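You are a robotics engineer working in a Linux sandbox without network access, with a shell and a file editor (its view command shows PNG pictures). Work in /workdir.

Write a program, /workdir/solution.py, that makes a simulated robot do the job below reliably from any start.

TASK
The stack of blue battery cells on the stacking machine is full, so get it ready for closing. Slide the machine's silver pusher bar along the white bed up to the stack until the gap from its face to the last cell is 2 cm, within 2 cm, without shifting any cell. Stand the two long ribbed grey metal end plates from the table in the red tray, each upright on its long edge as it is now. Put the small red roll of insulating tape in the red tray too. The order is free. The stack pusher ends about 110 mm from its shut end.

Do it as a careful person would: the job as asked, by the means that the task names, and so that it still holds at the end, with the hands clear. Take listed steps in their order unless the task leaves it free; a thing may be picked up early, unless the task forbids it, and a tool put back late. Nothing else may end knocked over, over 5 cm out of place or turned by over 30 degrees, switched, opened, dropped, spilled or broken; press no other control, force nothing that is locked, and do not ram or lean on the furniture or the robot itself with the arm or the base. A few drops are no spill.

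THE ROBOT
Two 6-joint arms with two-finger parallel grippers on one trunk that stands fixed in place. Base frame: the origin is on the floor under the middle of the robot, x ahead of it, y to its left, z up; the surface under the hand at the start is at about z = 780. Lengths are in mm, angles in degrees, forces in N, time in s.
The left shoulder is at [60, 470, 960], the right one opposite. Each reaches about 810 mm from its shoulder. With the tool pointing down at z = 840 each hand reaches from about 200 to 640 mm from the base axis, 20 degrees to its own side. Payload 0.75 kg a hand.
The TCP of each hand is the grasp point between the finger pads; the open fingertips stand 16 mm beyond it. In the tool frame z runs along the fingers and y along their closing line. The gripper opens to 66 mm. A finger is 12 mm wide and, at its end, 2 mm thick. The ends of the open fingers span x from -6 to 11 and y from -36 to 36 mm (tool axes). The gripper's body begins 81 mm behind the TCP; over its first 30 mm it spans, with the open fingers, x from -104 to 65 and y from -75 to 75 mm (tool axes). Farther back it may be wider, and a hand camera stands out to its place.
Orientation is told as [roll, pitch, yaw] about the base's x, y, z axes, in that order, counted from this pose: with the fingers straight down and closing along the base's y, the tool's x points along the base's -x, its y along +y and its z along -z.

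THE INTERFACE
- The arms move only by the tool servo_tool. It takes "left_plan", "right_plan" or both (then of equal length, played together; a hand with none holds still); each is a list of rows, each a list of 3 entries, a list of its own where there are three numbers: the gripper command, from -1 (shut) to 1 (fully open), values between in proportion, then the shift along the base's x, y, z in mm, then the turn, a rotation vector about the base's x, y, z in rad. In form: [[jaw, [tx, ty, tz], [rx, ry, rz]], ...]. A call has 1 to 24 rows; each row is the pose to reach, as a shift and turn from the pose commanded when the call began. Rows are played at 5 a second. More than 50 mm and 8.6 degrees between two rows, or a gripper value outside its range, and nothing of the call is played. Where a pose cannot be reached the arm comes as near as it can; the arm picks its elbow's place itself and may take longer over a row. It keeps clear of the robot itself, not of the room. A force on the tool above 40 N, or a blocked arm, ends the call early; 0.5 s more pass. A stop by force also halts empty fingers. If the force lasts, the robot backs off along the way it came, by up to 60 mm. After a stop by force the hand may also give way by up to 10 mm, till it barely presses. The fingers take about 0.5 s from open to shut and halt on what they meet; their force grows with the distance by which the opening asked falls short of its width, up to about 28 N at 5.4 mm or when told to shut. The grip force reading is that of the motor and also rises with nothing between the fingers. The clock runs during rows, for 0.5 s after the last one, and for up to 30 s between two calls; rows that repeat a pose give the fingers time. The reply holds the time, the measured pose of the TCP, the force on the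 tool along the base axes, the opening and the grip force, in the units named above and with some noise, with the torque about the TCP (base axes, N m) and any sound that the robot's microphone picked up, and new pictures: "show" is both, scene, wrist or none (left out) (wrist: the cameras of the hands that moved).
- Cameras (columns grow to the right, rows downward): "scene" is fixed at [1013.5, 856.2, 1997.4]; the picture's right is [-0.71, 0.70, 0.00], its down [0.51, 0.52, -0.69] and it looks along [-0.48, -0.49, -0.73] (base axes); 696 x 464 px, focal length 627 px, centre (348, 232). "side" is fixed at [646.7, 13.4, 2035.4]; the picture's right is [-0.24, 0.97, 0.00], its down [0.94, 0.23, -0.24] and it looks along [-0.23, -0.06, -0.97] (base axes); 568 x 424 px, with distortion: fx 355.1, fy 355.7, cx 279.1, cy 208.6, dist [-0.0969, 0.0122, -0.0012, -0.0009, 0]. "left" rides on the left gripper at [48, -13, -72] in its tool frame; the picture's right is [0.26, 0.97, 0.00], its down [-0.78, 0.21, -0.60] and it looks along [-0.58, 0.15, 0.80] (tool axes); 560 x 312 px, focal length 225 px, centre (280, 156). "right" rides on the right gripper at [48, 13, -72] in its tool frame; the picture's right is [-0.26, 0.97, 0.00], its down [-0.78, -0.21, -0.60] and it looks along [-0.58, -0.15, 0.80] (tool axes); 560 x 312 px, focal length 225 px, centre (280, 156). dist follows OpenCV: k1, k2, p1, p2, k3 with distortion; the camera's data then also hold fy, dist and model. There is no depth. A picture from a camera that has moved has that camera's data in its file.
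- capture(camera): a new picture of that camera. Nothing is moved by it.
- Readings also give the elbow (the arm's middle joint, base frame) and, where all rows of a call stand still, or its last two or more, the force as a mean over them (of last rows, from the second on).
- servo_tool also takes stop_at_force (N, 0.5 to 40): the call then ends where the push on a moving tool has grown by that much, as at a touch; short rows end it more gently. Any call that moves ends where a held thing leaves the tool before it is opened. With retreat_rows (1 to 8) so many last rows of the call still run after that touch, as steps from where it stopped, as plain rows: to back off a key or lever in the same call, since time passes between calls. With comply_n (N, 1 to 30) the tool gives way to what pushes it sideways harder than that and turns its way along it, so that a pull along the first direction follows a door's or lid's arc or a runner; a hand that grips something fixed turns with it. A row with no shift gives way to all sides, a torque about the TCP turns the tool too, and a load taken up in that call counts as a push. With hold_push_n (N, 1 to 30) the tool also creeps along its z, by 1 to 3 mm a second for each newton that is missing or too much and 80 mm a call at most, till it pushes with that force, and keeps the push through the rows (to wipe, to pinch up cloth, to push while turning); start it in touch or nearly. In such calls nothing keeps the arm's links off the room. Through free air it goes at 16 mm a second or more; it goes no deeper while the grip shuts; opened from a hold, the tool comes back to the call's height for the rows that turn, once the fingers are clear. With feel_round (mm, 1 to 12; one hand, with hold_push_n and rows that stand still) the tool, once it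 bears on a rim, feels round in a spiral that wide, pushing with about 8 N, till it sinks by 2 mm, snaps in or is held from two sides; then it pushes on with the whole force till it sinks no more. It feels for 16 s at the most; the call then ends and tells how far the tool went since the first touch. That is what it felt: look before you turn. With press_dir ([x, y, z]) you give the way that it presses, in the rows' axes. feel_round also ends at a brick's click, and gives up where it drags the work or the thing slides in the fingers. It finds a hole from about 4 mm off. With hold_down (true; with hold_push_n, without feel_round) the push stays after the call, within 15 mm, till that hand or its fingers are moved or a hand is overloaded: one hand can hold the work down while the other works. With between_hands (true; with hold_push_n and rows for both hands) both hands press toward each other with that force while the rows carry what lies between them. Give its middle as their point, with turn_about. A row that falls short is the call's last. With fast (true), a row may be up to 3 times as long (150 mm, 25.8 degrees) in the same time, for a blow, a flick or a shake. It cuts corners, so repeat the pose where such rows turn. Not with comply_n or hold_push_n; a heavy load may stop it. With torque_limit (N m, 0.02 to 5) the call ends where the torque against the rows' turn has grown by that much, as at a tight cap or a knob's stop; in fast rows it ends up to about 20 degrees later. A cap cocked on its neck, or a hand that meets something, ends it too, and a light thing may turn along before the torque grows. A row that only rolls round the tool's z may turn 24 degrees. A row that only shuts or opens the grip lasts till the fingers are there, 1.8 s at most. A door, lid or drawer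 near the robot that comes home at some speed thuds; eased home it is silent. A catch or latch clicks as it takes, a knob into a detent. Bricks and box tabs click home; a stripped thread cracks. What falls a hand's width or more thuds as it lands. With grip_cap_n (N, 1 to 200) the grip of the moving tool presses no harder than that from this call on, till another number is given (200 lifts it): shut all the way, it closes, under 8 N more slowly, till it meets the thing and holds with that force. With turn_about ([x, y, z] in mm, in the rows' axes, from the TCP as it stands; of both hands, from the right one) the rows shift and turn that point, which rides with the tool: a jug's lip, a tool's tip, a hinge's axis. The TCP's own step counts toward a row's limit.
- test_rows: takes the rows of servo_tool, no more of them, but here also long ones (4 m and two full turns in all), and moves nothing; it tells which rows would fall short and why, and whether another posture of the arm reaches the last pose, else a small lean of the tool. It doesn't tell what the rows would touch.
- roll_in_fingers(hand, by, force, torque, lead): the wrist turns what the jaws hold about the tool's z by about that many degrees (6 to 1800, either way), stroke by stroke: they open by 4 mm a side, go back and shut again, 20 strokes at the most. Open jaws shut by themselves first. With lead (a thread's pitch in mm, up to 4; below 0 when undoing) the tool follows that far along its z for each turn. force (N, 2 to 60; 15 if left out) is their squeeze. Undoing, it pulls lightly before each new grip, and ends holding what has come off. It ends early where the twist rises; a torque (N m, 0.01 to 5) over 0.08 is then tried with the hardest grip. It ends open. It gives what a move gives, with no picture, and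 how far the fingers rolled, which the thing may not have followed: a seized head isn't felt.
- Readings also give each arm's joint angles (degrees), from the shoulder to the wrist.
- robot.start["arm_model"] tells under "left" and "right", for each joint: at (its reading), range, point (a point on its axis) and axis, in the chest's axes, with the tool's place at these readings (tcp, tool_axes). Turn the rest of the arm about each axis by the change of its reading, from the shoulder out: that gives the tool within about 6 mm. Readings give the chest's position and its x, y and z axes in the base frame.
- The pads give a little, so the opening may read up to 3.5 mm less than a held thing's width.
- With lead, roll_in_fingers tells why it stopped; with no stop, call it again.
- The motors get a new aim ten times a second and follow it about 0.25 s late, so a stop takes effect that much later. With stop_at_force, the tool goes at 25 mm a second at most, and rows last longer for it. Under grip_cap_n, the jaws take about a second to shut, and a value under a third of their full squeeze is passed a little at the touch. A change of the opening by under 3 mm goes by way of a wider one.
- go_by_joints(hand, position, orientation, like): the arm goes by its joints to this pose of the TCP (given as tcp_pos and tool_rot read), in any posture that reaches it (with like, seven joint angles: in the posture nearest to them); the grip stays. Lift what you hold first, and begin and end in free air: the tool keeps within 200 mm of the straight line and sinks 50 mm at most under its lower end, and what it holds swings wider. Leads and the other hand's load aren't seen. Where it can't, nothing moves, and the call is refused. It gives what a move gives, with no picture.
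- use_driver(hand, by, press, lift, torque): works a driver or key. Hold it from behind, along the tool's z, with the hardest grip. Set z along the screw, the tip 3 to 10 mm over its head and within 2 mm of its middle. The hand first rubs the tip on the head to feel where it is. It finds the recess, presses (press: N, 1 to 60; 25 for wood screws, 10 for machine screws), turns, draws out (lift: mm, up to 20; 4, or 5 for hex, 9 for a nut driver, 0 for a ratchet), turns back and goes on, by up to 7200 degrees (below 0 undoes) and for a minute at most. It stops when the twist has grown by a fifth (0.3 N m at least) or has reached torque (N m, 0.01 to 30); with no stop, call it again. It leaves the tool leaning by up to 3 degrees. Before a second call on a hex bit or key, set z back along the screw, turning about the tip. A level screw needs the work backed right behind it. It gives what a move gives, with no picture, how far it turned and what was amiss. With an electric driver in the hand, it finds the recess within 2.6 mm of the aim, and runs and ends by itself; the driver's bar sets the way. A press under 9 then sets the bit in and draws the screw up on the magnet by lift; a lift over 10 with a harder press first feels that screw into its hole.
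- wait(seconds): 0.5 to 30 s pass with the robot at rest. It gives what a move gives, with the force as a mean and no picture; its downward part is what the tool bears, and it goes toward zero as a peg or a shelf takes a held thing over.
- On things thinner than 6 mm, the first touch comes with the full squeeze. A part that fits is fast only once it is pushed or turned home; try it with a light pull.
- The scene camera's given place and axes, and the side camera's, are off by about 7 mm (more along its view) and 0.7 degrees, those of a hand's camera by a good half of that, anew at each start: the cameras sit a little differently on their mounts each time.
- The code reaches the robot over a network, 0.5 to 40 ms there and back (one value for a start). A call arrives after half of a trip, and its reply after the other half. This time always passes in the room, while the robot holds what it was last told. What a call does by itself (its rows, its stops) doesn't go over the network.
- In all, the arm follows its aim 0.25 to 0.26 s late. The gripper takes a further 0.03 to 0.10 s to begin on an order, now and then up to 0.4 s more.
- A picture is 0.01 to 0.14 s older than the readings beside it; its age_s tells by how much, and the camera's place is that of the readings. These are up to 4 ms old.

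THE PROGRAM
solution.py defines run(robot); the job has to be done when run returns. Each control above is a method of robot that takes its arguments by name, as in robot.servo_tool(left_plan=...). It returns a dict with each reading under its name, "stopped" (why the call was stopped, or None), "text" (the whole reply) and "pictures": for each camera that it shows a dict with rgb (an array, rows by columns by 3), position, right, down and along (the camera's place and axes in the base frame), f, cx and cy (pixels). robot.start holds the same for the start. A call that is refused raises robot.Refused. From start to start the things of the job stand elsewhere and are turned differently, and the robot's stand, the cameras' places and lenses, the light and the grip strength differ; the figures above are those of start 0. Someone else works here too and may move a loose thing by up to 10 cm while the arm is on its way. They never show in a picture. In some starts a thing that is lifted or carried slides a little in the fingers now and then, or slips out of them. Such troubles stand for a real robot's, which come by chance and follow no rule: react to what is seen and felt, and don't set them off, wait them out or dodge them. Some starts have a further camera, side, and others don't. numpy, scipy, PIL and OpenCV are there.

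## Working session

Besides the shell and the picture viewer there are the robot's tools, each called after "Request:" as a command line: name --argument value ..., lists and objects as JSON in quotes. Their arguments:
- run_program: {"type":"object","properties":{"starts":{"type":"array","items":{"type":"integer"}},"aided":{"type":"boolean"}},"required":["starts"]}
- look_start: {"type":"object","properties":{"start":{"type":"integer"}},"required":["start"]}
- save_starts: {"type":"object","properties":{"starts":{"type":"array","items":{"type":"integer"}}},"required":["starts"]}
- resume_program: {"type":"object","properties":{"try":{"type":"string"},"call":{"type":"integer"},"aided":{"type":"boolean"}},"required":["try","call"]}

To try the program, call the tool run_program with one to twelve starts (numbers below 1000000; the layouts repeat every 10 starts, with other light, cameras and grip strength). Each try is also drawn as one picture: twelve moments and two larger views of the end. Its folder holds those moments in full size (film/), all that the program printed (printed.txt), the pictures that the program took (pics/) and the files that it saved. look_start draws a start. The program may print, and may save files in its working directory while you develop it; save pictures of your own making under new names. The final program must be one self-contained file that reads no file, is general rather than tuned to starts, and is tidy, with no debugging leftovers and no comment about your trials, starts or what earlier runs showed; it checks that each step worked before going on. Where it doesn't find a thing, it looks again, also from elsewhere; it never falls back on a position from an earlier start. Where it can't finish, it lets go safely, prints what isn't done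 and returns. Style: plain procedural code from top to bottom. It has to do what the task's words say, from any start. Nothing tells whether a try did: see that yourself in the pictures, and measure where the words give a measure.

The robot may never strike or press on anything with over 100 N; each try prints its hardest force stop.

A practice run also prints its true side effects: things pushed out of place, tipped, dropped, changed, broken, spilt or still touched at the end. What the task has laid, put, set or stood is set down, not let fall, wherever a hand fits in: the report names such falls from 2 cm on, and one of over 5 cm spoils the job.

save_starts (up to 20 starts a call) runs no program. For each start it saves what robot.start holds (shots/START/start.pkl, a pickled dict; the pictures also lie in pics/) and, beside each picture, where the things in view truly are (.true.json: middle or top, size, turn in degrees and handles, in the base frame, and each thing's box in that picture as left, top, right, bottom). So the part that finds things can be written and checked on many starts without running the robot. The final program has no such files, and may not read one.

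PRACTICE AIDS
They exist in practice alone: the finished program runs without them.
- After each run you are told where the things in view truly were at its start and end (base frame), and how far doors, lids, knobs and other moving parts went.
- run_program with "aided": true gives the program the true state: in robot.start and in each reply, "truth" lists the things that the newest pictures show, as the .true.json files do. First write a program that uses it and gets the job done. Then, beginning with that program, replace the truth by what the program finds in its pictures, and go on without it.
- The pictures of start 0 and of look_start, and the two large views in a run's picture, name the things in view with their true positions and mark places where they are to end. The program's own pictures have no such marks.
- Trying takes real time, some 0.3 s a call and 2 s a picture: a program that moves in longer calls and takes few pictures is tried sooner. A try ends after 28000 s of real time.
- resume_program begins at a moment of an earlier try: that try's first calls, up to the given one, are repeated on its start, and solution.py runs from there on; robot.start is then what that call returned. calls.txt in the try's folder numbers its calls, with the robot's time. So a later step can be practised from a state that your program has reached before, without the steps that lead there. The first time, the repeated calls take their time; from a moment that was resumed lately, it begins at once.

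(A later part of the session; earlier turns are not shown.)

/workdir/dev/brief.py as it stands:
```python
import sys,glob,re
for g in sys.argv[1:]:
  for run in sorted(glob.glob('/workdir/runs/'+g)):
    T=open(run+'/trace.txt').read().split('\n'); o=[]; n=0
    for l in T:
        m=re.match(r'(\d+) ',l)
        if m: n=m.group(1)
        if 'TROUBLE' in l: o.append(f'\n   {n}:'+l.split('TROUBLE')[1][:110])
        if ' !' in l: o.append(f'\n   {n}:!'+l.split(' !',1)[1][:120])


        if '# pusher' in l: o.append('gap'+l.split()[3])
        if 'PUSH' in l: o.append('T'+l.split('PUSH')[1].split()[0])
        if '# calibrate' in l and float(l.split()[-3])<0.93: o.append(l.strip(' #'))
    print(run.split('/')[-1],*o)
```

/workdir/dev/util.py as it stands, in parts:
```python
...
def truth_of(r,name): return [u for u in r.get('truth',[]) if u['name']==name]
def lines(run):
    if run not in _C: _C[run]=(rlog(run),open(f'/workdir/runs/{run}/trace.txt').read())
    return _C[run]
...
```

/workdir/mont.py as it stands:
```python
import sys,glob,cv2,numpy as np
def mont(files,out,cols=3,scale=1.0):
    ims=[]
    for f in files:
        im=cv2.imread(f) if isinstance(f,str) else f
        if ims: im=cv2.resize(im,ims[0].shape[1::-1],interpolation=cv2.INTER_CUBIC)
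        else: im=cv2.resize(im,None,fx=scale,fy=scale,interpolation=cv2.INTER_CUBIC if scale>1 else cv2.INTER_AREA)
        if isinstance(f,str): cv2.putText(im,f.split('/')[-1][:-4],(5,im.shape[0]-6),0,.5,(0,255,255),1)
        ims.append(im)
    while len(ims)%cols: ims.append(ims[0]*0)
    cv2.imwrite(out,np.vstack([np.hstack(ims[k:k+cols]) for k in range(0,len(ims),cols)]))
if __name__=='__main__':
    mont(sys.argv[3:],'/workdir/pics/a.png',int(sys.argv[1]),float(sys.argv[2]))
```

Request:
run_program --starts '[103,310,321,332,343,354,365,376,387,398,409,413]' --aided true

```text
start 103: the program ran to its end; ended at 262 s after 223 calls; force stops 0; side effects: none; picture: runs/015_start103/film.png
truly, at the start (base frame, mm): stack pusher middle [788.0, 301.0, 899.0], slid to -150.0 (shut 90.0, open -500.0); ribbed end plate middle [283.0, 400.0, 816.0], turned 0.0 degrees; reject tray middle [393.0, 94.0, 805.0], turned -171.0 degrees; ribbed end plate middle [441.0, 383.0, 816.0], turned -140.0 degrees; insulating tape middle [361.0, -123.0, 789.0], turned -130.0 degrees; stack press button middle [560.0, -485.0, 832.0], slid to -0.0 (shut 0.0, open 5.0); pusher back button middle [560.0, -430.0, 832.0], slid to -0.0 (shut 0.0, open 5.0); cell call button middle [560.0, -540.0, 832.0], slid to -0.0 (shut 0.0, open 5.0); clamp switch middle [560.0, -608.0, 838.0], turned to -45.0 degrees (shut -45.0, open 45.0)
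truly, at the end (base frame, mm): stack pusher middle [788.0, 170.0, 899.0], slid to -18.8 (shut 90.0, open -500.0); ribbed end plate middle [381.0, 160.0, 820.0], turned 98.0 degrees; reject tray middle [393.0, 94.0, 805.0], turned -172.0 degrees; ribbed end plate middle [389.0, 104.0, 820.0], turned -82.0 degrees; insulating tape middle [348.0, 39.0, 793.0], turned -91.0 degrees; busbar middle [425.0, 563.0, 787.0], turned -87.0 degrees; pusher back button middle [560.0, -430.0, 832.0], slid to -0.0 (shut 0.0, open 5.0); busbar middle [473.0, 563.0, 787.0], turned -91.0 degrees; stack press button middle [560.0, -485.0, 832.0], slid to -0.0 (shut 0.0, open 5.0); busbar middle [425.0, 619.0, 787.0], turned -93.0 degrees; cell call button middle [560.0, -540.0, 832.0], slid to -0.0 (shut 0.0, open 5.0); busbar tray middle [450.0, 620.0, 790.0], turned -90.0 degrees; busbar middle [473.0, 619.0, 787.0], turned -94.0 degrees; clamp switch middle [560.0, -608.0, 838.0], turned to -45.0 degrees (shut -45.0, open 45.0); busbar middle [425.0, 675.0, 787.0], turned -94.0 degrees; busbar middle [473.0, 675.0, 787.0], turned -89.0 degrees
truly, parts that move: stack pusher slides from 90 (shut) to -500 (open) mm: -150 at the start, -150 to -18.8 on the way, -18.8 at the end; stack press button slides from 0 (shut) to 5 (open) mm: -0 at the start, -0 to -0 on the way, -0 at the end; pusher back button slides from 0 (shut) to 5 (open) mm: -0 at the start, -0 to -0 on the way, -0 at the end; cell call button slides from 0 (shut) to 5 (open) mm: -0 at the start, -0 to -0 on the way, -0 at the end; clamp switch turns from -45 (shut) to 45 (open) degrees: -45 at the start, -45 to -45 on the way, -45 at the end; middle cupboard left door turns from 0 (shut) to 110 (open) degrees: 0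 at the start, 0 to 0 on the way, 0 at the end; hold-down clamp slides from 0 (shut) to 10 (open) mm: -0 at the start, -0 to -0 on the way, -0 at the end

start 310: the program ran to its end; ended at 243 s after 219 calls; force stops 0; side effects: none; picture: runs/015_start310/film.png
truly, at the start (base frame, mm): stack pusher middle [788.0, 301.0, 899.0], slid to -150.0 (shut 90.0, open -500.0); ribbed end plate middle [274.0, 424.0, 816.0], turned 6.0 degrees; reject tray middle [395.0, 106.0, 805.0], turned 172.0 degrees; ribbed end plate middle [353.0, 400.0, 816.0], turned 0.0 degrees; insulating tape middle [390.0, -147.0, 789.0], turned 17.0 degrees; stack press button middle [560.0, -485.0, 832.0], slid to -0.0 (shut 0.0, open 5.0); pusher back button middle [560.0, -430.0, 832.0], slid to -0.0 (shut 0.0, open 5.0); cell call button middle [560.0, -540.0, 832.0], slid to -0.0 (shut 0.0, open 5.0); clamp switch middle [560.0, -608.0, 838.0], turned to -45.0 degrees (shut -45.0, open 45.0); busbar middle [425.0, 563.0, 787.0], turned -87.0 degrees
truly, at the end (base frame, mm): stack pusher middle [788.0, 165.0, 899.0], slid to -13.6 (shut 90.0, open -500.0); ribbed end plate middle [402.0, 168.0, 820.0], turned 79.0 degrees; reject tray middle [395.0, 106.0, 805.0], turned 172.0 degrees; ribbed end plate middle [393.0, 114.0, 820.0], turned 79.0 degrees; insulating tape middle [288.0, 70.0, 793.0], turned 54.0 degrees; busbar middle [425.0, 563.0, 787.0], turned -87.0 degrees; pusher back button middle [560.0, -430.0, 832.0], slid to -0.0 (shut 0.0, open 5.0); busbar middle [473.0, 563.0, 787.0], turned -91.0 degrees; stack press button middle [560.0, -485.0, 832.0], slid to -0.0 (shut 0.0, open 5.0); busbar middle [425.0, 619.0, 787.0], turned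 -93.0 degrees; cell call button middle [560.0, -540.0, 832.0], slid to -0.0 (shut 0.0, open 5.0); busbar tray middle [450.0, 620.0, 790.0], turned -90.0 degrees; busbar middle [473.0, 619.0, 787.0], turned -94.0 degrees; clamp switch middle [560.0, -608.0, 838.0], turned to -45.0 degrees (shut -45.0, open 45.0); busbar middle [425.0, 675.0, 787.0], turned -94.0 degrees; busbar middle [473.0, 675.0, 787.0], turned -89.0 degrees
truly, parts that move: stack pusher slides from 90 (shut) to -500 (open) mm: -150 at the start, -150 to -13.6 on the way, -13.6 at the end; stack press button slides from 0 (shut) to 5 (open) mm: -0 at the start, -0 to -0 on the way, -0 at the end; pusher back button slides from 0 (shut) to 5 (open) mm: -0 at the start, -0 to -0 on the way, -0 at the end; cell call button slides from 0 (shut) to 5 (open) mm: -0 at the start, -0 to -0 on the way, -0 at the end; clamp switch turns from -45 (shut) to 45 (open) degrees: -45 at the start, -45 to -45 on the way, -45 at the end; hold-down clamp slides from 0 (shut) to 10 (open) mm: -0 at the start, -0 to -0 on the way, -0 at the end

start 321: the program ran to its end; ended at 269 s after 238 calls; force stops 0; side effects: none; picture: runs/015_start321/film.png
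truly, at the start (base frame, mm): stack pusher middle [788.0, 301.0, 899.0], slid to -150.0 (shut 90.0, open -500.0); ribbed end plate middle [283.0, 400.0, 816.0], turned 0.0 degrees; reject tray middle [345.0, 70.0, 805.0], turned -90.0 degrees; ribbed end plate middle [353.0, 400.0, 816.0], turned 0.0 degrees; insulating tape middle [364.0, -160.0, 789.0], turned -127.0 degrees; stack press button middle [560.0, -485.0, 832.0], slid to -0.0 (shut 0.0, open 5.0); pusher back button middle [560.0, -430.0, 832.0], slid to -0.0 (shut 0.0, open 5.0); cell call button middle [560.0, -540.0, 832.0], slid to -0.0 (shut 0.0, open 5.0); clamp switch middle [560.0, -608.0, 838.0], turned to -45.0 degrees (shut -45.0, open 45.0)
truly, at the end (base frame, mm): stack pusher middle [788.0, 173.0, 899.0], slid to -21.7 (shut 90.0, open -500.0); ribbed end plate middle [274.0, 70.0, 820.0], turned -2.0 degrees; reject tray middle [345.0, 70.0, 805.0], turned -90.0 degrees; ribbed end plate middle [333.0, 71.0, 820.0], turned -2.0 degrees; insulating tape middle [397.0, 18.0, 793.0], turned -174.0 degrees; busbar middle [425.0, 563.0, 787.0], turned -87.0 degrees; pusher back button middle [560.0, -430.0, 832.0], slid to -0.0 (shut 0.0, open 5.0); stack press button middle [560.0, -485.0, 832.0], slid to -0.0 (shut 0.0, open 5.0); busbar middle [473.0, 563.0, 787.0], turned -91.0 degrees; busbar middle [425.0, 619.0, 787.0], turned -93.0 degrees; cell call button middle [560.0, -540.0, 832.0], slid to -0.0 (shut 0.0, open 5.0); busbar tray middle [450.0, 620.0, 790.0], turned -90.0 degrees; busbar middle [473.0, 619.0, 787.0], turned -94.0 degrees; clamp switch middle [560.0, -608.0, 838.0], turned to -45.0 degrees (shut -45.0, open 45.0); busbar middle [425.0, 675.0, 787.0],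 turned -94.0 degrees; busbar middle [473.0, 675.0, 787.0], turned -89.0 degrees
truly, parts that move: stack pusher slides from 90 (shut) to -500 (open) mm: -150 at the start, -150.1 to -21.7 on the way, -21.7 at the end; stack press button slides from 0 (shut) to 5 (open) mm: -0 at the start, -0 to -0 on the way, -0 at the end; pusher back button slides from 0 (shut) to 5 (open) mm: -0 at the start, -0 to -0 on the way, -0 at the end; cell call button slides from 0 (shut) to 5 (open) mm: -0 at the start, -0 to -0 on the way, -0 at the end; clamp switch turns from -45 (shut) to 45 (open) degrees: -45 at the start, -45 to -45 on the way, -45 at the end; main switch turns from -90 (shut) to 0 (open) degrees: 0 at the start, 0 to 0 on the way, 0 at the end; hold-down clamp slides from 0 (shut) to 10 (open) mm: -0 at the start, -0 to -0 on the way, -0 at the end

start 332: the program ran to its end; ended at 344 s after 324 calls; force stops 0; side effects: none; picture: runs/015_start332/film.png
truly, at the start (base frame, mm): stack pusher middle [788.0, 301.0, 899.0], slid to -150.0 (shut 90.0, open -500.0); ribbed end plate middle [283.0, 400.0, 816.0], turned 0.0 degrees; reject tray middle [345.0, 70.0, 805.0], turned -90.0 degrees; ribbed end plate middle [336.0, 416.0, 816.0], turned 174.0 degrees; insulating tape middle [355.0, -207.0, 789.0], turned 117.0 degrees; stack press button middle [560.0, -485.0, 832.0], slid to -0.0 (shut 0.0, open 5.0); pusher back button middle [560.0, -430.0, 832.0], slid to -0.0 (shut 0.0, open 5.0); cell call button middle [560.0, -540.0, 832.0], slid to -0.0 (shut 0.0, open 5.0); clamp switch middle [560.0, -608.0, 838.0], turned to -45.0 degrees (shut -45.0, open 45.0)
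truly, at the end (base frame, mm): stack pusher middle [788.0, 173.0, 899.0], slid to -22.2 (shut 90.0, open -500.0); ribbed end plate middle [279.0, 67.0, 820.0], turned -1.0 degrees; reject tray middle [345.0, 70.0, 805.0], turned -90.0 degrees; ribbed end plate middle [335.0, 68.0, 820.0], turned 179.0 degrees; insulating tape middle [400.0, -30.0, 793.0], turned 159.0 degrees; busbar middle [425.0, 563.0, 787.0], turned -87.0 degrees; busbar middle [473.0, 563.0, 787.0], turned -91.0 degrees; pusher back button middle [560.0, -430.0, 832.0], slid to -0.0 (shut 0.0, open 5.0); busbar middle [425.0, 619.0, 787.0], turned -93.0 degrees; stack press button middle [560.0, -485.0, 832.0], slid to -0.0 (shut 0.0, open 5.0); busbar tray middle [450.0, 620.0, 790.0], turned -90.0 degrees; cell call button middle [560.0, -540.0, 832.0], slid to -0.0 (shut 0.0, open 5.0); busbar middle [473.0, 619.0, 787.0], turned -94.0 degrees; busbar middle [425.0, 675.0, 787.0], turned -94.0 degrees; clamp switch middle [560.0, -608.0, 838.0], turned to -45.0 degrees (shut -45.0, open 45.0); busbar middle [473.0, 675.0, 787.0], turned -89.0 degrees
truly, parts that move: stack pusher slides from 90 (shut) to -500 (open) mm: -150 at the start, -150 to -22.2 on the way, -22.2 at the end; stack press button slides from 0 (shut) to 5 (open) mm: -0 at the start, -0 to -0 on the way, -0 at the end; pusher back button slides from 0 (shut) to 5 (open) mm: -0 at the start, -0 to -0 on the way, -0 at the end; cell call button slides from 0 (shut) to 5 (open) mm: -0 at the start, -0 to -0 on the way, -0 at the end; clamp switch turns from -45 (shut) to 45 (open) degrees: -45 at the start, -45 to -45 on the way, -45 at the end; hold-down clamp slides from 0 (shut) to 10 (open) mm: -0 at the start, -0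 to -0 on the way, -0 at the end

start 343: the program ran to its end; ended at 258 s after 230 calls; force stops 0; side effects: none; picture: runs/015_start343/film.png
truly, at the start (base frame, mm): stack pusher middle [788.0, 301.0, 899.0], slid to -150.0 (shut 90.0, open -500.0); ribbed end plate middle [283.0, 400.0, 816.0], turned 0.0 degrees; reject tray middle [393.0, 94.0, 805.0], turned -171.0 degrees; ribbed end plate middle [441.0, 383.0, 816.0], turned -140.0 degrees; insulating tape middle [361.0, -123.0, 789.0], turned -130.0 degrees; stack press button middle [560.0, -485.0, 832.0], slid to -0.0 (shut 0.0, open 5.0); pusher back button middle [560.0, -430.0, 832.0], slid to -0.0 (shut 0.0, open 5.0); cell call button middle [560.0, -540.0, 832.0], slid to -0.0 (shut 0.0, open 5.0); busbar middle [425.0, 563.0, 787.0], turned -87.0 degrees; clamp switch middle [560.0, -608.0, 838.0], turned to -45.0 degrees (shut -45.0, open 45.0); busbar middle [473.0, 563.0, 787.0], turned -91.0 degrees
truly, at the end (base frame, mm): stack pusher middle [788.0, 172.0, 899.0], slid to -21.1 (shut 90.0, open -500.0); ribbed end plate middle [381.0, 159.0, 820.0], turned 98.0 degrees; reject tray middle [393.0, 94.0, 805.0], turned -171.0 degrees; ribbed end plate middle [388.0, 104.0, 820.0], turned -82.0 degrees; insulating tape middle [300.0, 29.0, 793.0], turned -161.0 degrees; busbar middle [425.0, 563.0, 787.0], turned -87.0 degrees; pusher back button middle [560.0, -430.0, 832.0], slid to -0.0 (shut 0.0, open 5.0); stack press button middle [560.0, -485.0, 832.0], slid to -0.0 (shut 0.0, open 5.0); busbar middle [473.0, 563.0, 787.0], turned -91.0 degrees; busbar middle [425.0, 619.0, 787.0], turned -93.0 degrees; cell call button middle [560.0, -540.0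, 832.0], slid to -0.0 (shut 0.0, open 5.0); busbar tray middle [450.0, 620.0, 790.0], turned -90.0 degrees; busbar middle [473.0, 619.0, 787.0], turned -94.0 degrees; clamp switch middle [560.0, -608.0, 838.0], turned to -45.0 degrees (shut -45.0, open 45.0); busbar middle [425.0, 675.0, 787.0], turned -94.0 degrees; busbar middle [473.0, 675.0, 787.0], turned -89.0 degrees
truly, parts that move: stack pusher slides from 90 (shut) to -500 (open) mm: -150 at the start, -150 to -21.1 on the way, -21.1 at the end; stack press button slides from 0 (shut) to 5 (open) mm: -0 at the start, -0 to -0 on the way, -0 at the end; pusher back button slides from 0 (shut) to 5 (open) mm: -0 at the start, -0 to -0 on the way, -0 at the end; cell call button slides from 0 (shut) to 5 (open) mm: -0 at the start, -0 to -0 on the way, -0 at the end; clamp switch turns from -45 (shut) to 45 (open) degrees: -45 at the start, -45 to -45 on the way, -45 at the end; middle cupboard left door turns from 0 (shut) to 110 (open) degrees: 0 at the start, 0 to 0 on the way, 0 at the end; hold-down clamp slides from 0 (shut) to 10 (open) mm: -0 at the start, -0 to -0 on the way, -0 at the end

start 354: the program ran to its end; ended at 255 s after 228 calls; force stops 0; side effects: none; picture: runs/015_start354/film.png
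truly, at the start (base frame, mm): stack pusher middle [788.0, 351.0, 899.0], slid to -150.0 (shut 90.0, open -500.0); ribbed end plate middle [311.0, 429.0, 816.0], turned -7.0 degrees; reject tray middle [412.0, 111.0, 805.0], turned -7.0 degrees; ribbed end plate middle [383.0, 394.0, 816.0], turned 5.0 degrees; insulating tape middle [337.0, -216.0, 789.0], turned 175.0 degrees; main switch middle [325.0, -757.0, 852.0], turned to 0.0 degrees (shut -90.0, open 0.0); cell call button middle [560.0, -490.0, 832.0], slid to -0.0 (shut 0.0, open 5.0); stack press button middle [560.0, -435.0, 832.0], slid to -0.0 (shut 0.0, open 5.0); clamp switch middle [560.0, -558.0, 838.0], turned to -45.0 degrees (shut -45.0, open 45.0); pusher back button middle [560.0, -380.0, 832.0], slid to -0.0 (shut 0.0, open 5.0)
truly, at the end (base frame, mm): stack pusher middle [788.0, 220.0, 899.0], slid to -18.8 (shut 90.0, open -500.0); ribbed end plate middle [420.0, 185.0, 820.0], turned 83.0 degrees; reject tray middle [411.0, 113.0, 805.0], turned -7.0 degrees; ribbed end plate middle [414.0, 126.0, 820.0], turned 83.0 degrees; insulating tape middle [350.0, 70.0, 793.0], turned -152.0 degrees; stack press button middle [560.0, -435.0, 832.0], slid to -0.0 (shut 0.0, open 5.0); cell call button middle [560.0, -490.0, 832.0], slid to -0.0 (shut 0.0, open 5.0); pusher back button middle [560.0, -380.0, 832.0], slid to -0.0 (shut 0.0, open 5.0); busbar middle [425.0, 613.0, 787.0], turned -87.0 degrees; clamp switch middle [560.0, -558.0, 838.0], turned to -45.0 degrees (shut -45.0, open 45.0); busbar middle [473.0, 613.0, 787.0], turned -91.0 degrees; main switch middle [325.0, -757.0, 852.0], turned to 0.0 degrees (shut -90.0, open 0.0); busbar middle [425.0, 669.0, 787.0], turned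 -93.0 degrees; busbar tray middle [450.0, 670.0, 790.0], turned -90.0 degrees; busbar middle [473.0, 669.0, 787.0], turned -94.0 degrees
truly, parts that move: stack pusher slides from 90 (shut) to -500 (open) mm: -150 at the start, -150.1 to -18.8 on the way, -18.8 at the end; main switch turns from -90 (shut) to 0 (open) degrees: 0 at the start, 0 to 0 on the way, 0 at the end; cell call button slides from 0 (shut) to 5 (open) mm: -0 at the start, -0 to -0 on the way, -0 at the end; stack press button slides from 0 (shut) to 5 (open) mm: -0 at the start, -0 to -0 on the way, -0 at the end; clamp switch turns from -45 (shut) to 45 (open) degrees: -45 at the start, -45 to -45 on the way, -45 at the end; pusher back button slides from 0 (shut) to 5 (open) mm: -0 at the start, -0 to -0 on the way, -0 at the end; middle cupboard left door turns from 0 (shut) to 110 (open) degrees: 0 at the start, 0 to 0 on the way, 0 at the end

start 365: the program ran to its end; ended at 256 s after 225 calls; force stops 0; side effects: none; picture: runs/015_start365/film.png
truly, at the start (base frame, mm): stack pusher middle [788.0, 351.0, 899.0], slid to -150.0 (shut 90.0, open -500.0); ribbed end plate middle [283.0, 450.0, 816.0], turned 0.0 degrees; reject tray middle [417.0, 54.0, 805.0], turned -5.0 degrees; ribbed end plate middle [353.0, 450.0, 816.0], turned 0.0 degrees; insulating tape middle [331.0, -140.0, 789.0], turned -1.0 degrees; cell call button middle [560.0, -490.0, 832.0], slid to -0.0 (shut 0.0, open 5.0); stack press button middle [560.0, -435.0, 832.0], slid to -0.0 (shut 0.0, open 5.0); main switch middle [325.0, -757.0, 852.0], turned to 0.0 degrees (shut -90.0, open 0.0); clamp switch middle [560.0, -558.0, 838.0], turned to -45.0 degrees (shut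 -45.0, open 45.0); pusher back button middle [560.0, -380.0, 832.0], slid to -0.0 (shut 0.0, open 5.0)
truly, at the end (base frame, mm): stack pusher middle [788.0, 219.0, 899.0], slid to -18.1 (shut 90.0, open -500.0); ribbed end plate middle [425.0, 121.0, 820.0], turned 86.0 degrees; reject tray middle [417.0, 54.0, 805.0], turned -5.0 degrees; ribbed end plate middle [417.0, 64.0, 820.0], turned 86.0 degrees; insulating tape middle [314.0, 10.0, 793.0], turned 37.0 degrees; stack press button middle [560.0, -435.0, 832.0], slid to -0.0 (shut 0.0, open 5.0); pusher back button middle [560.0, -380.0, 832.0], slid to -0.0 (shut 0.0, open 5.0); cell call button middle [560.0, -490.0, 832.0], slid to -0.0 (shut 0.0, open 5.0); busbar middle [425.0, 613.0, 787.0], turned -87.0 degrees; clamp switch middle [560.0, -558.0, 838.0], turned to -45.0 degrees (shut -45.0, open 45.0); busbar middle [473.0, 613.0, 787.0], turned -91.0 degrees; main switch middle [325.0, -757.0, 852.0], turned to 0.0 degrees (shut -90.0, open 0.0); busbar middle [425.0, 669.0, 787.0], turned -93.0 degrees; busbar tray middle [450.0, 670.0, 790.0], turned -90.0 degrees; busbar middle [473.0, 669.0, 787.0], turned -94.0 degrees
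truly, parts that move: stack pusher slides from 90 (shut) to -500 (open) mm: -150 at the start, -150 to -18.1 on the way, -18.1 at the end; cell call button slides from 0 (shut) to 5 (open) mm: -0 at the start, -0 to -0 on the way, -0 at the end; stack press button slides from 0 (shut) to 5 (open) mm: -0 at the start, -0 to -0 on the way, -0 at the end; main switch turns from -90 (shut) to 0 (open) degrees: 0 at the start, 0 to 0 on the way, 0 at the end; clamp switch turns from -45 (shut) to 45 (open) degrees: -45 at the start, -45 to -45 on the way, -45 at the end; pusher back button slides from 0 (shut) to 5 (open) mm: -0 at the start, -0 to -0 on the way, -0 at the end

start 376: the program ran to its end; ended at 249 s after 230 calls; force stops 0; side effects: none; picture: runs/015_start376/film.png
truly, at the start (base frame, mm): stack pusher middle [788.0, 301.0, 899.0], slid to -150.0 (shut 90.0, open -500.0); ribbed end plate middle [274.0, 456.0, 816.0], turned -4.0 degrees; reject tray middle [371.0, 45.0, 805.0], turned 173.0 degrees; ribbed end plate middle [353.0, 410.0, 816.0], turned 1.0 degrees; insulating tape middle [333.0, -157.0, 789.0], turned 129.0 degrees; stack press button middle [560.0, -485.0, 832.0], slid to -0.0 (shut 0.0, open 5.0); pusher back button middle [560.0, -430.0, 832.0], slid to -0.0 (shut 0.0, open 5.0); cell call button middle [560.0, -540.0, 832.0], slid to -0.0 (shut 0.0, open 5.0); clamp switch middle [560.0, -608.0, 838.0], turned to -45.0 degrees (shut -45.0, open 45.0)
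truly, at the end (base frame, mm): stack pusher middle [788.0, 169.0, 899.0], slid to -17.7 (shut 90.0, open -500.0); ribbed end plate middle [380.0, 112.0, 820.0], turned 80.0 degrees; reject tray middle [371.0, 45.0, 805.0], turned 173.0 degrees; ribbed end plate middle [371.0, 54.0, 820.0], turned 80.0 degrees; insulating tape middle [270.0, 7.0, 793.0], turned 166.0 degrees; busbar middle [425.0, 563.0, 787.0], turned -87.0 degrees; pusher back button middle [560.0, -430.0, 832.0], slid to -0.0 (shut 0.0, open 5.0); stack press button middle [560.0, -485.0, 832.0], slid to -0.0 (shut 0.0, open 5.0); busbar middle [473.0, 563.0, 787.0], turned -91.0 degrees; busbar middle [425.0, 619.0, 787.0], turned -93.0 degrees; cell call button middle [560.0, -540.0, 832.0], slid to -0.0 (shut 0.0, open 5.0); busbar tray middle [450.0, 620.0, 790.0], turned -90.0 degrees; busbar middle [473.0, 619.0, 787.0], turned -94.0 degrees; clamp switch middle [560.0, -608.0, 838.0], turned to -45.0 degrees (shut -45.0, open 45.0); busbar middle [425.0, 675.0, 787.0], turned -94.0 degrees; busbar middle [473.0, 675.0, 787.0], turned -89.0 degrees
truly, parts that move: stack pusher slides from 90 (shut) to -500 (open) mm: -150 at the start, -150 to -17.7 on the way, -17.7 at the end; stack press button slides from 0 (shut) to 5 (open) mm: -0 at the start, -0 to -0 on the way, -0 at the end; pusher back button slides from 0 (shut) to 5 (open) mm: -0 at the start, -0 to -0 on the way, -0 at the end; cell call button slides from 0 (shut) to 5 (open) mm: -0 at the start, -0 to -0 on the way, -0 at the end; clamp switch turns from -45 (shut) to 45 (open) degrees: -45 at the start, -45 to -45 on the way, -45 at the end; middle cupboard left door turns from 0 (shut) to 110 (open) degrees: 0 at the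 start, 0 to 0 on the way, 0 at the end; hold-down clamp slides from 0 (shut) to 10 (open) mm: -0 at the start, -0 to -0 on the way, -0 at the end

start 387: the program ran to its end; ended at 254 s after 234 calls; force stops 0; side effects: none; picture: runs/015_start387/film.png
truly, at the start (base frame, mm): stack pusher middle [788.0, 301.0, 899.0], slid to -150.0 (shut 90.0, open -500.0); ribbed end plate middle [283.0, 400.0, 816.0], turned 0.0 degrees; reject tray middle [400.0, 52.0, 805.0], turned 165.0 degrees; ribbed end plate middle [353.0, 400.0, 816.0], turned 0.0 degrees; insulating tape middle [287.0, -191.0, 789.0], turned 50.0 degrees; stack press button middle [560.0, -485.0, 832.0], slid to -0.0 (shut 0.0, open 5.0); pusher back button middle [560.0, -430.0, 832.0], slid to -0.0 (shut 0.0, open 5.0); cell call button middle [560.0, -540.0, 832.0], slid to -0.0 (shut 0.0, open 5.0); clamp switch middle [560.0, -608.0, 838.0], turned to -45.0 degrees (shut -45.0, open 45.0)
truly, at the end (base frame, mm): stack pusher middle [788.0, 172.0, 899.0], slid to -21.1 (shut 90.0, open -500.0); ribbed end plate middle [419.0, 117.0, 820.0], turned 76.0 degrees; reject tray middle [400.0, 51.0, 805.0], turned 165.0 degrees; ribbed end plate middle [403.0, 60.0, 820.0], turned 76.0 degrees; insulating tape middle [337.0, 15.0, 793.0], turned 75.0 degrees; busbar middle [425.0, 563.0, 787.0], turned -87.0 degrees; pusher back button middle [560.0, -430.0, 832.0], slid to -0.0 (shut 0.0, open 5.0); busbar middle [473.0, 563.0, 787.0], turned -91.0 degrees; stack press button middle [560.0, -485.0, 832.0], slid to -0.0 (shut 0.0, open 5.0); busbar middle [425.0, 619.0, 787.0], turned -93.0 degrees; cell call button middle [560.0, -540.0, 832.0], slid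 to -0.0 (shut 0.0, open 5.0); busbar tray middle [450.0, 620.0, 790.0], turned -90.0 degrees; busbar middle [473.0, 619.0, 787.0], turned -94.0 degrees; clamp switch middle [560.0, -608.0, 838.0], turned to -45.0 degrees (shut -45.0, open 45.0); busbar middle [425.0, 675.0, 787.0], turned -94.0 degrees; busbar middle [473.0, 675.0, 787.0], turned -89.0 degrees
truly, parts that move: stack pusher slides from 90 (shut) to -500 (open) mm: -150 at the start, -150.2 to -21.1 on the way, -21.1 at the end; stack press button slides from 0 (shut) to 5 (open) mm: -0 at the start, -0 to -0 on the way, -0 at the end; pusher back button slides from 0 (shut) to 5 (open) mm: -0 at the start, -0 to -0 on the way, -0 at the end; cell call button slides from 0 (shut) to 5 (open) mm: -0 at the start, -0 to -0 on the way, -0 at the end; clamp switch turns from -45 (shut) to 45 (open) degrees: -45 at the start, -45 to -45 on the way, -45 at the end; hold-down clamp slides from 0 (shut) to 10 (open) mm: -0 at the start, -0 to -0 on the way, -0 at the end

start 398: the program ran to its end; ended at 275 s after 256 calls; force stops 0; side effects: none; picture: runs/015_start398/film.png
truly, at the start (base frame, mm): stack pusher middle [788.0, 301.0, 899.0], slid to -150.0 (shut 90.0, open -500.0); ribbed end plate middle [274.0, 424.0, 816.0], turned 8.0 degrees; reject tray middle [387.0, 65.0, 805.0], turned -156.0 degrees; ribbed end plate middle [353.0, 400.0, 816.0], turned 0.0 degrees; insulating tape middle [265.0, -142.0, 789.0], turned 1.0 degrees; busbar middle [425.0, 563.0, 787.0], turned -87.0 degrees; busbar middle [473.0, 563.0, 787.0], turned -91.0 degrees; busbar middle [425.0, 619.0, 787.0], turned -93.0 degrees; busbar tray middle [450.0, 620.0, 790.0],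 turned -90.0 degrees; busbar middle [473.0, 619.0, 787.0], turned -94.0 degrees; stack press button middle [560.0, -485.0, 832.0], slid to -0.0 (shut 0.0, open 5.0); pusher back button middle [560.0, -430.0, 832.0], slid to -0.0 (shut 0.0, open 5.0); cell call button middle [560.0, -540.0, 832.0], slid to -0.0 (shut 0.0, open 5.0); clamp switch middle [560.0, -608.0, 838.0], turned to -45.0 degrees (shut -45.0, open 45.0); busbar middle [425.0, 675.0, 787.0], turned -94.0 degrees; busbar middle [473.0, 675.0, 787.0], turned -89.0 degrees
truly, at the end (base frame, mm): stack pusher middle [788.0, 174.0, 899.0], slid to -23.1 (shut 90.0, open -500.0); ribbed end plate middle [368.0, 117.0, 820.0], turned -63.0 degrees; reject tray middle [387.0, 65.0, 805.0], turned -156.0 degrees; ribbed end plate middle [387.0, 70.0, 820.0], turned -63.0 degrees; insulating tape middle [316.0, -23.0, 793.0], turned -29.0 degrees; busbar middle [425.0, 563.0, 787.0], turned -87.0 degrees; pusher back button middle [560.0, -430.0, 832.0], slid to -0.0 (shut 0.0, open 5.0); stack press button middle [560.0, -485.0, 832.0], slid to -0.0 (shut 0.0, open 5.0); busbar middle [473.0, 563.0, 787.0], turned -91.0 degrees; busbar middle [425.0, 619.0, 787.0], turned -93.0 degrees; cell call button middle [560.0, -540.0, 832.0], slid to -0.0 (shut 0.0, open 5.0); busbar tray middle [450.0, 620.0, 790.0], turned -90.0 degrees; busbar middle [473.0, 619.0, 787.0], turned -94.0 degrees; clamp switch middle [560.0, -608.0, 838.0], turned to -45.0 degrees (shut -45.0, open 45.0); busbar middle [425.0, 675.0, 787.0], turned -94.0 degrees; busbar middle [473.0, 675.0, 787.0], turned -89.0 degrees
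truly, parts that move: stack pusher slides from 90 (shut) to -500 (open) mm: -150 at the start, -150.2 to -23.1 on the way, -23.1 at the end; stack press button slides from 0 (shut) to 5 (open) mm: -0 at the start, -0 to -0 on the way, -0 at the end; pusher back button slides from 0 (shut) to 5 (open) mm: -0 at the start, -0 to -0 on the way, -0 at the end; cell call button slides from 0 (shut) to 5 (open) mm: -0 at the start, -0 to -0 on the way, -0 at the end; clamp switch turns from -45 (shut) to 45 (open) degrees: -45 at the start, -45 to -45 on the way, -45 at the end; middle cupboard right door turns from 0 (shut) to 110 (open) degrees: 0 at the start, 0 to 0 on the way, 0 at the end; middle cupboard left door turns from 0 (shut) to 110 (open) degrees: 0 at the start, 0 to 0 on the way, 0 at the end; hold-down clamp slides from 0 (shut) to 10 (open) mm: -0 at the start, -0 to -0 on the way, -0 at the end

start 409: the program ran to its end; ended at 289 s after 264 calls; force stops 0; side effects: none; picture: runs/015_start409/film.png
truly, at the start (base frame, mm): stack pusher middle [788.0, 301.0, 899.0], slid to -150.0 (shut 90.0, open -500.0); ribbed end plate middle [274.0, 387.0, 816.0], turned -177.0 degrees; reject tray middle [404.0, 22.0, 805.0], turned 19.0 degrees; ribbed end plate middle [354.0, 354.0, 816.0], turned -11.0 degrees; insulating tape middle [367.0, -217.0, 789.0], turned 77.0 degrees; stack press button middle [560.0, -485.0, 832.0], slid to -0.0 (shut 0.0, open 5.0); pusher back button middle [560.0, -430.0, 832.0], slid to -0.0 (shut 0.0, open 5.0); cell call button middle [560.0, -540.0, 832.0], slid to -0.0 (shut 0.0, open 5.0); clamp switch middle [560.0, -608.0, 838.0], turned to -45.0 degrees (shut -45.0, open 45.0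)
truly, at the end (base frame, mm): stack pusher middle [788.0, 171.0, 899.0], slid to -20.3 (shut 90.0, open -500.0); ribbed end plate middle [380.0, 89.0, 820.0], turned 109.0 degrees; reject tray middle [404.0, 22.0, 805.0], turned 19.0 degrees; ribbed end plate middle [395.0, 42.0, 820.0], turned -71.0 degrees; insulating tape middle [327.0, -56.0, 793.0], turned 69.0 degrees; busbar middle [425.0, 563.0, 787.0], turned -87.0 degrees; pusher back button middle [560.0, -430.0, 832.0], slid to -0.0 (shut 0.0, open 5.0); stack press button middle [560.0, -485.0, 832.0], slid to -0.0 (shut 0.0, open 5.0); busbar middle [473.0, 563.0, 787.0], turned -91.0 degrees; cell call button middle [560.0, -540.0, 832.0], slid to -0.0 (shut 0.0, open 5.0); busbar middle [425.0, 619.0, 787.0], turned -93.0 degrees; busbar tray middle [450.0, 620.0, 790.0], turned -90.0 degrees; busbar middle [473.0, 619.0, 787.0], turned -94.0 degrees; clamp switch middle [560.0, -608.0, 838.0], turned to -45.0 degrees (shut -45.0, open 45.0); busbar middle [425.0, 675.0, 787.0], turned -94.0 degrees; busbar middle [473.0, 675.0, 787.0], turned -89.0 degrees
truly, parts that move: stack pusher slides from 90 (shut) to -500 (open) mm: -150 at the start, -150.1 to -20.3 on the way, -20.3 at the end; stack press button slides from 0 (shut) to 5 (open) mm: -0 at the start, -0 to -0 on the way, -0 at the end; pusher back button slides from 0 (shut) to 5 (open) mm: -0 at the start, -0 to -0 on the way, -0 at the end; cell call button slides from 0 (shut) to 5 (open) mm: -0 at the start, -0 to -0 on the way, -0 at the end; clamp switch turns from -45 (shut) to 45 (open) degrees: -45 at the start, -45 to -45 on the way, -45 at the end; middle cupboard left door turns from 0 (shut) to 110 (open) degrees: 0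 at the start, 0 to 0 on the way, 0 at the end; hold-down clamp slides from 0 (shut) to 10 (open) mm: -0 at the start, -0 to -0 on the way, -0 at the end

start 413: the program ran to its end; ended at 286 s after 253 calls; force stops 0; side effects: none; picture: runs/015_start413/film.png
truly, at the start (base frame, mm): stack pusher middle [788.0, 301.0, 899.0], slid to -150.0 (shut 90.0, open -500.0); ribbed end plate middle [283.0, 400.0, 816.0], turned 0.0 degrees; reject tray middle [393.0, 94.0, 805.0], turned -171.0 degrees; ribbed end plate middle [441.0, 383.0, 816.0], turned -140.0 degrees; insulating tape middle [361.0, -123.0, 789.0], turned -130.0 degrees; busbar middle [425.0, 563.0, 787.0], turned -87.0 degrees; busbar middle [473.0, 563.0, 787.0], turned -91.0 degrees; busbar middle [425.0, 619.0, 787.0], turned -93.0 degrees; stack press button middle [560.0, -485.0, 832.0], slid to -0.0 (shut 0.0, open 5.0); pusher back button middle [560.0, -430.0, 832.0], slid to -0.0 (shut 0.0, open 5.0); cell call button middle [560.0, -540.0, 832.0], slid to -0.0 (shut 0.0, open 5.0); busbar tray middle [450.0, 620.0, 790.0], turned -90.0 degrees; busbar middle [473.0, 619.0, 787.0], turned -94.0 degrees; clamp switch middle [560.0, -608.0, 838.0], turned to -45.0 degrees (shut -45.0, open 45.0)
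truly, at the end (base frame, mm): stack pusher middle [788.0, 172.0, 899.0], slid to -21.1 (shut 90.0, open -500.0); ribbed end plate middle [383.0, 160.0, 820.0], turned 98.0 degrees; reject tray middle [393.0, 94.0, 805.0], turned -172.0 degrees; ribbed end plate middle [390.0, 104.0, 820.0], turned -82.0 degrees; insulating tape middle [298.0, 31.0, 793.0], turned -161.0 degrees; busbar middle [425.0, 563.0, 787.0], turned -87.0 degrees; pusher back button middle [560.0, -430.0, 832.0], slid to -0.0 (shut 0.0, open 5.0); stack press button middle [560.0, -485.0, 832.0], slid to -0.0 (shut 0.0, open 5.0); busbar middle [473.0, 563.0, 787.0], turned -91.0 degrees; busbar middle [425.0, 619.0, 787.0], turned -93.0 degrees; cell call button middle [560.0, -540.0, 832.0], slid to -0.0 (shut 0.0, open 5.0); busbar tray middle [450.0, 620.0, 790.0], turned -90.0 degrees; busbar middle [473.0, 619.0, 787.0], turned -94.0 degrees; clamp switch middle [560.0, -608.0, 838.0], turned to -45.0 degrees (shut -45.0, open 45.0); busbar middle [425.0, 675.0, 787.0], turned -94.0 degrees; busbar middle [473.0, 675.0, 787.0], turned -89.0 degrees
truly, parts that move: stack pusher slides from 90 (shut) to -500 (open) mm: -150 at the start, -150.1 to -21.1 on the way, -21.1 at the end; stack press button slides from 0 (shut) to 5 (open) mm: -0 at the start, -0 to -0 on the way, -0 at the end; pusher back button slides from 0 (shut) to 5 (open) mm: -0 at the start, -0 to -0 on the way, -0 at the end; cell call button slides from 0 (shut) to 5 (open) mm: -0 at the start, -0 to -0 on the way, -0 at the end; clamp switch turns from -45 (shut) to 45 (open) degrees: -45 at the start, -45 to -45 on the way, -45 at the end; middle cupboard left door turns from 0 (shut) to 110 (open) degrees: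 0 at the start, 0 to 0 on the way, 0 at the end; hold-down clamp slides from 0 (shut) to 10 (open) mm: -0 at the start, -0 to -0 on the way, -0 at the end
```

```bash
cd /workdir && sed -i "s/        if '# lean' in l.*//; s/        if '# stowed' in l.*//" dev/brief.py && python3 dev/brief.py '015_*'
```

```text
015_start103 T-150.0 gap152.7 T-81.6 gap81.3 T-18.8 gap18.9
015_start310 T-150.0 gap150.6 T-73.9 gap73.0 T-13.6 gap16.7
015_start321 
   121: stow_plate the end plate has moved T-150.0 gap149.0 T-79.0 gap77.6 T-21.7 gap18.9
015_start332 
   138:!stopped in row 4 (left hand): the held thing left the tool; the commanded pose is now the measured one 
   138: stow_plate the left arm was stopped: stopped in row 4 (left hand): the held thing left the tool; the commande 
   186: stow_plate the end plate does not come down to the tray's floor T-150.0 gap148.5 T-80.6 gap78.5 T-22.2 gap23.5
015_start343 T-150.0 gap153.7 T-74.0 gap74.4 T-21.1 gap21.2
015_start354 T-150.0 gap6.0 T-150.0 gap150.3 T-78.3 gap78.0 T-18.8 gap20.4
015_start365 T-150.0 gap150.8 T-150.0 gap152.0 T-79.4 gap80.8 T-18.1 gap18.8
015_start376 
   12: stow_tape the tape has moved T-150.0 gap149.0 T-75.4 gap73.8 T-17.7 gap16.1
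015_start387 T-150.0 gap152.5 T-81.7 gap82.0 T-21.1 gap22.9
015_start398 
   79:!stopped in row 3 (left hand): the held thing left the tool; the commanded pose is now the measured one 
   79: stow_plate the left arm was stopped: stopped in row 3 (left hand): the held thing left the tool; the commande T-150.0 gap151.9 T-81.0 gap82.3 T-23.1 gap24.8
015_start409 
   84:!stopped in row 11 (left hand): the held thing left the tool; the commanded pose is now the measured one 
   84: stow_plate the left arm was stopped: stopped in row 11 (left hand): the held thing left the tool; the command T-150.0 gap148.6 T-80.3 gap79.6 T-20.3 gap19.0
015_start413 
   81:!stopped in row 3 (left hand): the held thing left the tool; the commanded pose is now the measured one 
   81: stow_plate the left arm was stopped: stopped in row 3 (left hand): the held thing left the tool; the commande T-150.0 gap151.7 T-80.9 gap81.0 T-21.1 gap21.2
```

```bash
cd /workdir/dev && cat > t25.py <<'E'
from util import *
def show(run,a,b):
    L,T=lines(run); print(run); last=None
    for i in range(a,b):
        r=L[i]; P=truth_of(r,'ribbed end plate')
        s=' | '.join('%s %d t%d'%(np.array(u['centre']).astype(int),u['yaw'],u['tilt']) for u in P)
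        if (P and s!=last) or r.get('stopped'): print(' ',i,np.round(r.get('left_tcp_pos',[0])),r.get('left_opening'),s,'STOP' if r.get('stopped') else '')
        if P: last=s
for a in sys.argv[1:]:
    run,i,j=a.split(':'); show(run,int(i),int(j))
E
python3 t25.py 015_start332:130:215 015_start398:72:90 015_start409:76:95 015_start413:74:92 015_start321:112:132; grep -A3 '^121 ' ../runs/015_start321/trace.txt | cut -c1-200;  grep -E '# lean|# stowed|# plate way|TROUBLE' ../runs/015_start332/trace.txt | cut -c1-100 | tr -d '\n'
```

```text
015_start332
  130 [280. 396. 833.] 39.8 [283 400 816] 0 t0 | [335  68 820] 179 t0 
  132 [278. 397. 834.] 25.9 [278 400 816] 0 t1 | [335  68 820] 179 t0 
  134 [279. 396. 837.] 25.9 [279 400 820] 0 t0 | [335  68 820] 179 t0 
  135 [282. 395. 850.] 25.9 [282 399 833] 0 t0 | [335  68 820] 179 t0 
  137 [284. 396. 875.] 28.6 [284 399 820] 0 t2 | [335  68 820] 179 t0 
  138 [286. 396. 891.] 0.2 [282 399 816] 0 t0 | [335  68 820] 179 t0 STOP
  157 [276. 396. 834.] 25.4 [276 401 816] 0 t1 | [335  68 820] 179 t0 
  158 [277. 396. 848.] 25.6 [277 401 831] 0 t2 | [335  68 820] 179 t0 
  159 [282. 395. 851.] 25.6 [281 400 834] 0 t2 | [335  68 820] 179 t0 
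  160 [282. 395. 851.] 25.6 [282 400 834] 0 t2 | [335  68 820] 179 t0 
  161 [281. 395. 872.] 25.6 [281 401 855] 0 t2 | [335  68 820] 179 t0 
  162 [281. 397. 900.] 25.6 [281 402 883] 0 t2 | [335  68 820] 179 t0 
  163 [283. 396. 921.] 25.6 [283 402 904] 0 t2 | [335  68 820] 179 t0 
  164 [282. 396. 924.] 25.6 [281 402 907] 0 t2 | [335  68 820] 179 t0 
  165 [280. 396. 923.] 25.6 [279 402 906] 0 t2 | [335  68 820] 179 t0 
  168 [281.  74. 918.] 25.6 [280  77 901] -1 t0 | [335  68 820] 179 t0 
  169 [281.  73. 918.] 25.6 [280  76 901] -1 t1 | [335  68 820] 179 t0 
  172 [282.  72. 918.] 25.6 [281  75 901] -1 t1 | [335  68 820] 179 t0 
  180 [282.  72. 918.] 25.6 [281  74 901] -1 t1 | [335  68 820] 179 t0 
  185 [282.  71. 918.] 25.6 [281  74 901] -1 t0 | [335  68 820] 179 t0 
  187 [281.  75. 919.] 25.6 [280  78 902] -1 t2 | [335  68 820] 179 t0 
  188 [281. 395. 924.] 25.6 [281 400 907] 0 t1 | [335  68 820] 179 t0 
  189 [280. 397. 920.] 25.6 [281 403 903] 0 t1 | [335  68 820] 179 t0 
  190 [283. 396. 907.] 25.6 [283 401 890] 0 t0 | [335  68 820] 179 t0 
  191 [282. 395. 896.] 25.6 [282 400 878] 0 t0 | [335  68 820] 179 t0 
  192 [280. 395. 886.] 25.6 [281 401 869] 0 t0 | [335  68 820] 179 t0 
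  193 [280. 395. 877.] 25.6 [280 400 860] 0 t0 | [335  68 820] 179 t0 
  194 [281. 395. 868.] 25.6 [282 400 851] 0 t0 | [335  68 820] 179 t0 
  195 [281. 396. 858.] 25.6 [282 401 841] 0 t0 | [335  68 820] 179 t0 
  196 [281. 396. 849.] 25.6 [282 401 832] 0 t0 | [335  68 820] 179 t0 
  197 [281. 396. 841.] 25.6 [281 401 824] 0 t0 | [335  68 820] 179 t0 
  198 [281. 396. 833.] 25.7 [281 401 816] 0 t0 | [335  68 820] 179 t0 
  199 [282. 396. 833.] 25.7 [282 400 816] 0 t0 | [335  68 820] 179 t0 
015_start398
  72 [355. 397. 836.] 25.7 [274 424 816] 8 t0 | [354 400 816] 0 t1 
  74 [352. 398. 836.] 25.7 [274 424 816] 8 t0 | [351 401 816] 0 t1 
  75 [349. 399. 842.] 25.7 [274 424 816] 8 t0 | [346 402 822] 0 t3 
  76 [355. 397. 851.] 25.7 [274 424 816] 8 t0 | [353 399 831] 0 t3 
  77 [356. 397. 851.] 25.7 [274 424 816] 8 t0 | [354 399 832] 0 t3 
  78 [356. 397. 872.] 0.0 [274 424 816] 8 t0 | [351 398 816] 1 t0 
  79 [357. 397. 877.] 0.0 [274 424 816] 8 t0 | [351 398 816] 1 t0 STOP
015_start409
  76 [352. 349. 851.] 25.8 [274 387 816] -177 t0 | [352 353 831] -10 t2 
  77 [353. 349. 868.] 25.8 [274 387 816] -177 t0 | [353 353 849] -10 t2 
  78 [353. 349. 889.] 25.8 [274 387 816] -177 t0 | [353 353 870] -11 t2 
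  79 [353. 350. 910.] 25.8 [274 387 816] -177 t0 | [353 354 885] -10 t2 
  80 [353. 350. 928.] 25.8 [274 387 816] -177 t0 | [353 354 903] -10 t2 
  81 [349. 351. 928.] 25.8 [274 387 816] -177 t0 | [350 356 903] -10 t2 
  82 [349. 351. 928.] 25.8 [274 387 816] -177 t0 | [349 356 903] -10 t2 
  84 [370. 206. 930.] 0.1 [274 387 816] -177 t0 | [368 279 816] -25 t0 STOP
015_start413
  74 [440. 379. 835.] 25.6 [283 400 816] 0 t0 | [438 383 816] -140 t1 
  75 [439. 379. 841.] 25.6 [283 400 816] 0 t0 | [437 383 823] -140 t2 
  76 [444. 378. 848.] 25.6 [283 400 816] 0 t0 | [441 382 830] -140 t2 
  77 [444. 378. 849.] 25.6 [283 400 816] 0 t0 | [441 382 831] -140 t2 
  78 [443. 378. 850.] 25.6 [283 400 816] 0 t0 | [441 382 832] -140 t2 
  79 [444. 378. 851.] 25.6 [283 400 816] 0 t0 | [441 382 833] -140 t2 
  80 [445. 377. 880.] 27.2 [283 400 816] 0 t0 | [446 380 817] -142 t1 
  81 [446. 377. 895.] 0.0 [283 400 816] 0 t0 | [447 380 816] -142 t0 STOP
015_start321
  112 [329.  79. 900.] 41.7 [283 400 816] 0 t0 | [333  71 820] -2 t0 
121 l t128 d[0 0 0] p[280 395.8 893.6] r[-2.7 -2.5 -90.2] F[1 0 7] o39.9 PIC TRUE plate [283.0, 400.0, 816.0] 0.0 0
   # plate? [281.8 402.1 783.3 -88.4 0.54] [281.9 401.7 782.3 -88.2 -0.12 -0.15 -0.00] 0.79 0.64
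   # TROUBLE stow_plate the end plate has moved
122 capture {'camera': 'scene'}
   # stowed   # plate way (180, 0)   # lean 1.32 -8.01 [3.7 14.7 59.9]   # lean 0.33 -1.75 [0.81 10.7 31.4]   # lean 0.23 2.84 [-2.2 8.8 5.7]   # stowed [-3.0 8.4 2.6]   # plate way (0, 0)   # TROUBLE stow_plate the left arm was stopped: stopped in row 4 (left hand): the held thing left    # stowed [-3.7 8.4 2.6]   # plate way (0, 0)   # TROUBLE stow_plate the end plate does not come down to the tray's floor   # stowed [-3.2 8.7 2.7]   # plate way (0, 0)   # lean 1.08 -4.85 [2.3 65.5 62.1]   # lean 0.72 -2.77 [0.55 64.7 31.2]   # lean 0.22 2.07 [-1.7 66.3 4.7]   # stowed [-2.5 8.8 3.2] [-4.0 66.4 2.7]
```

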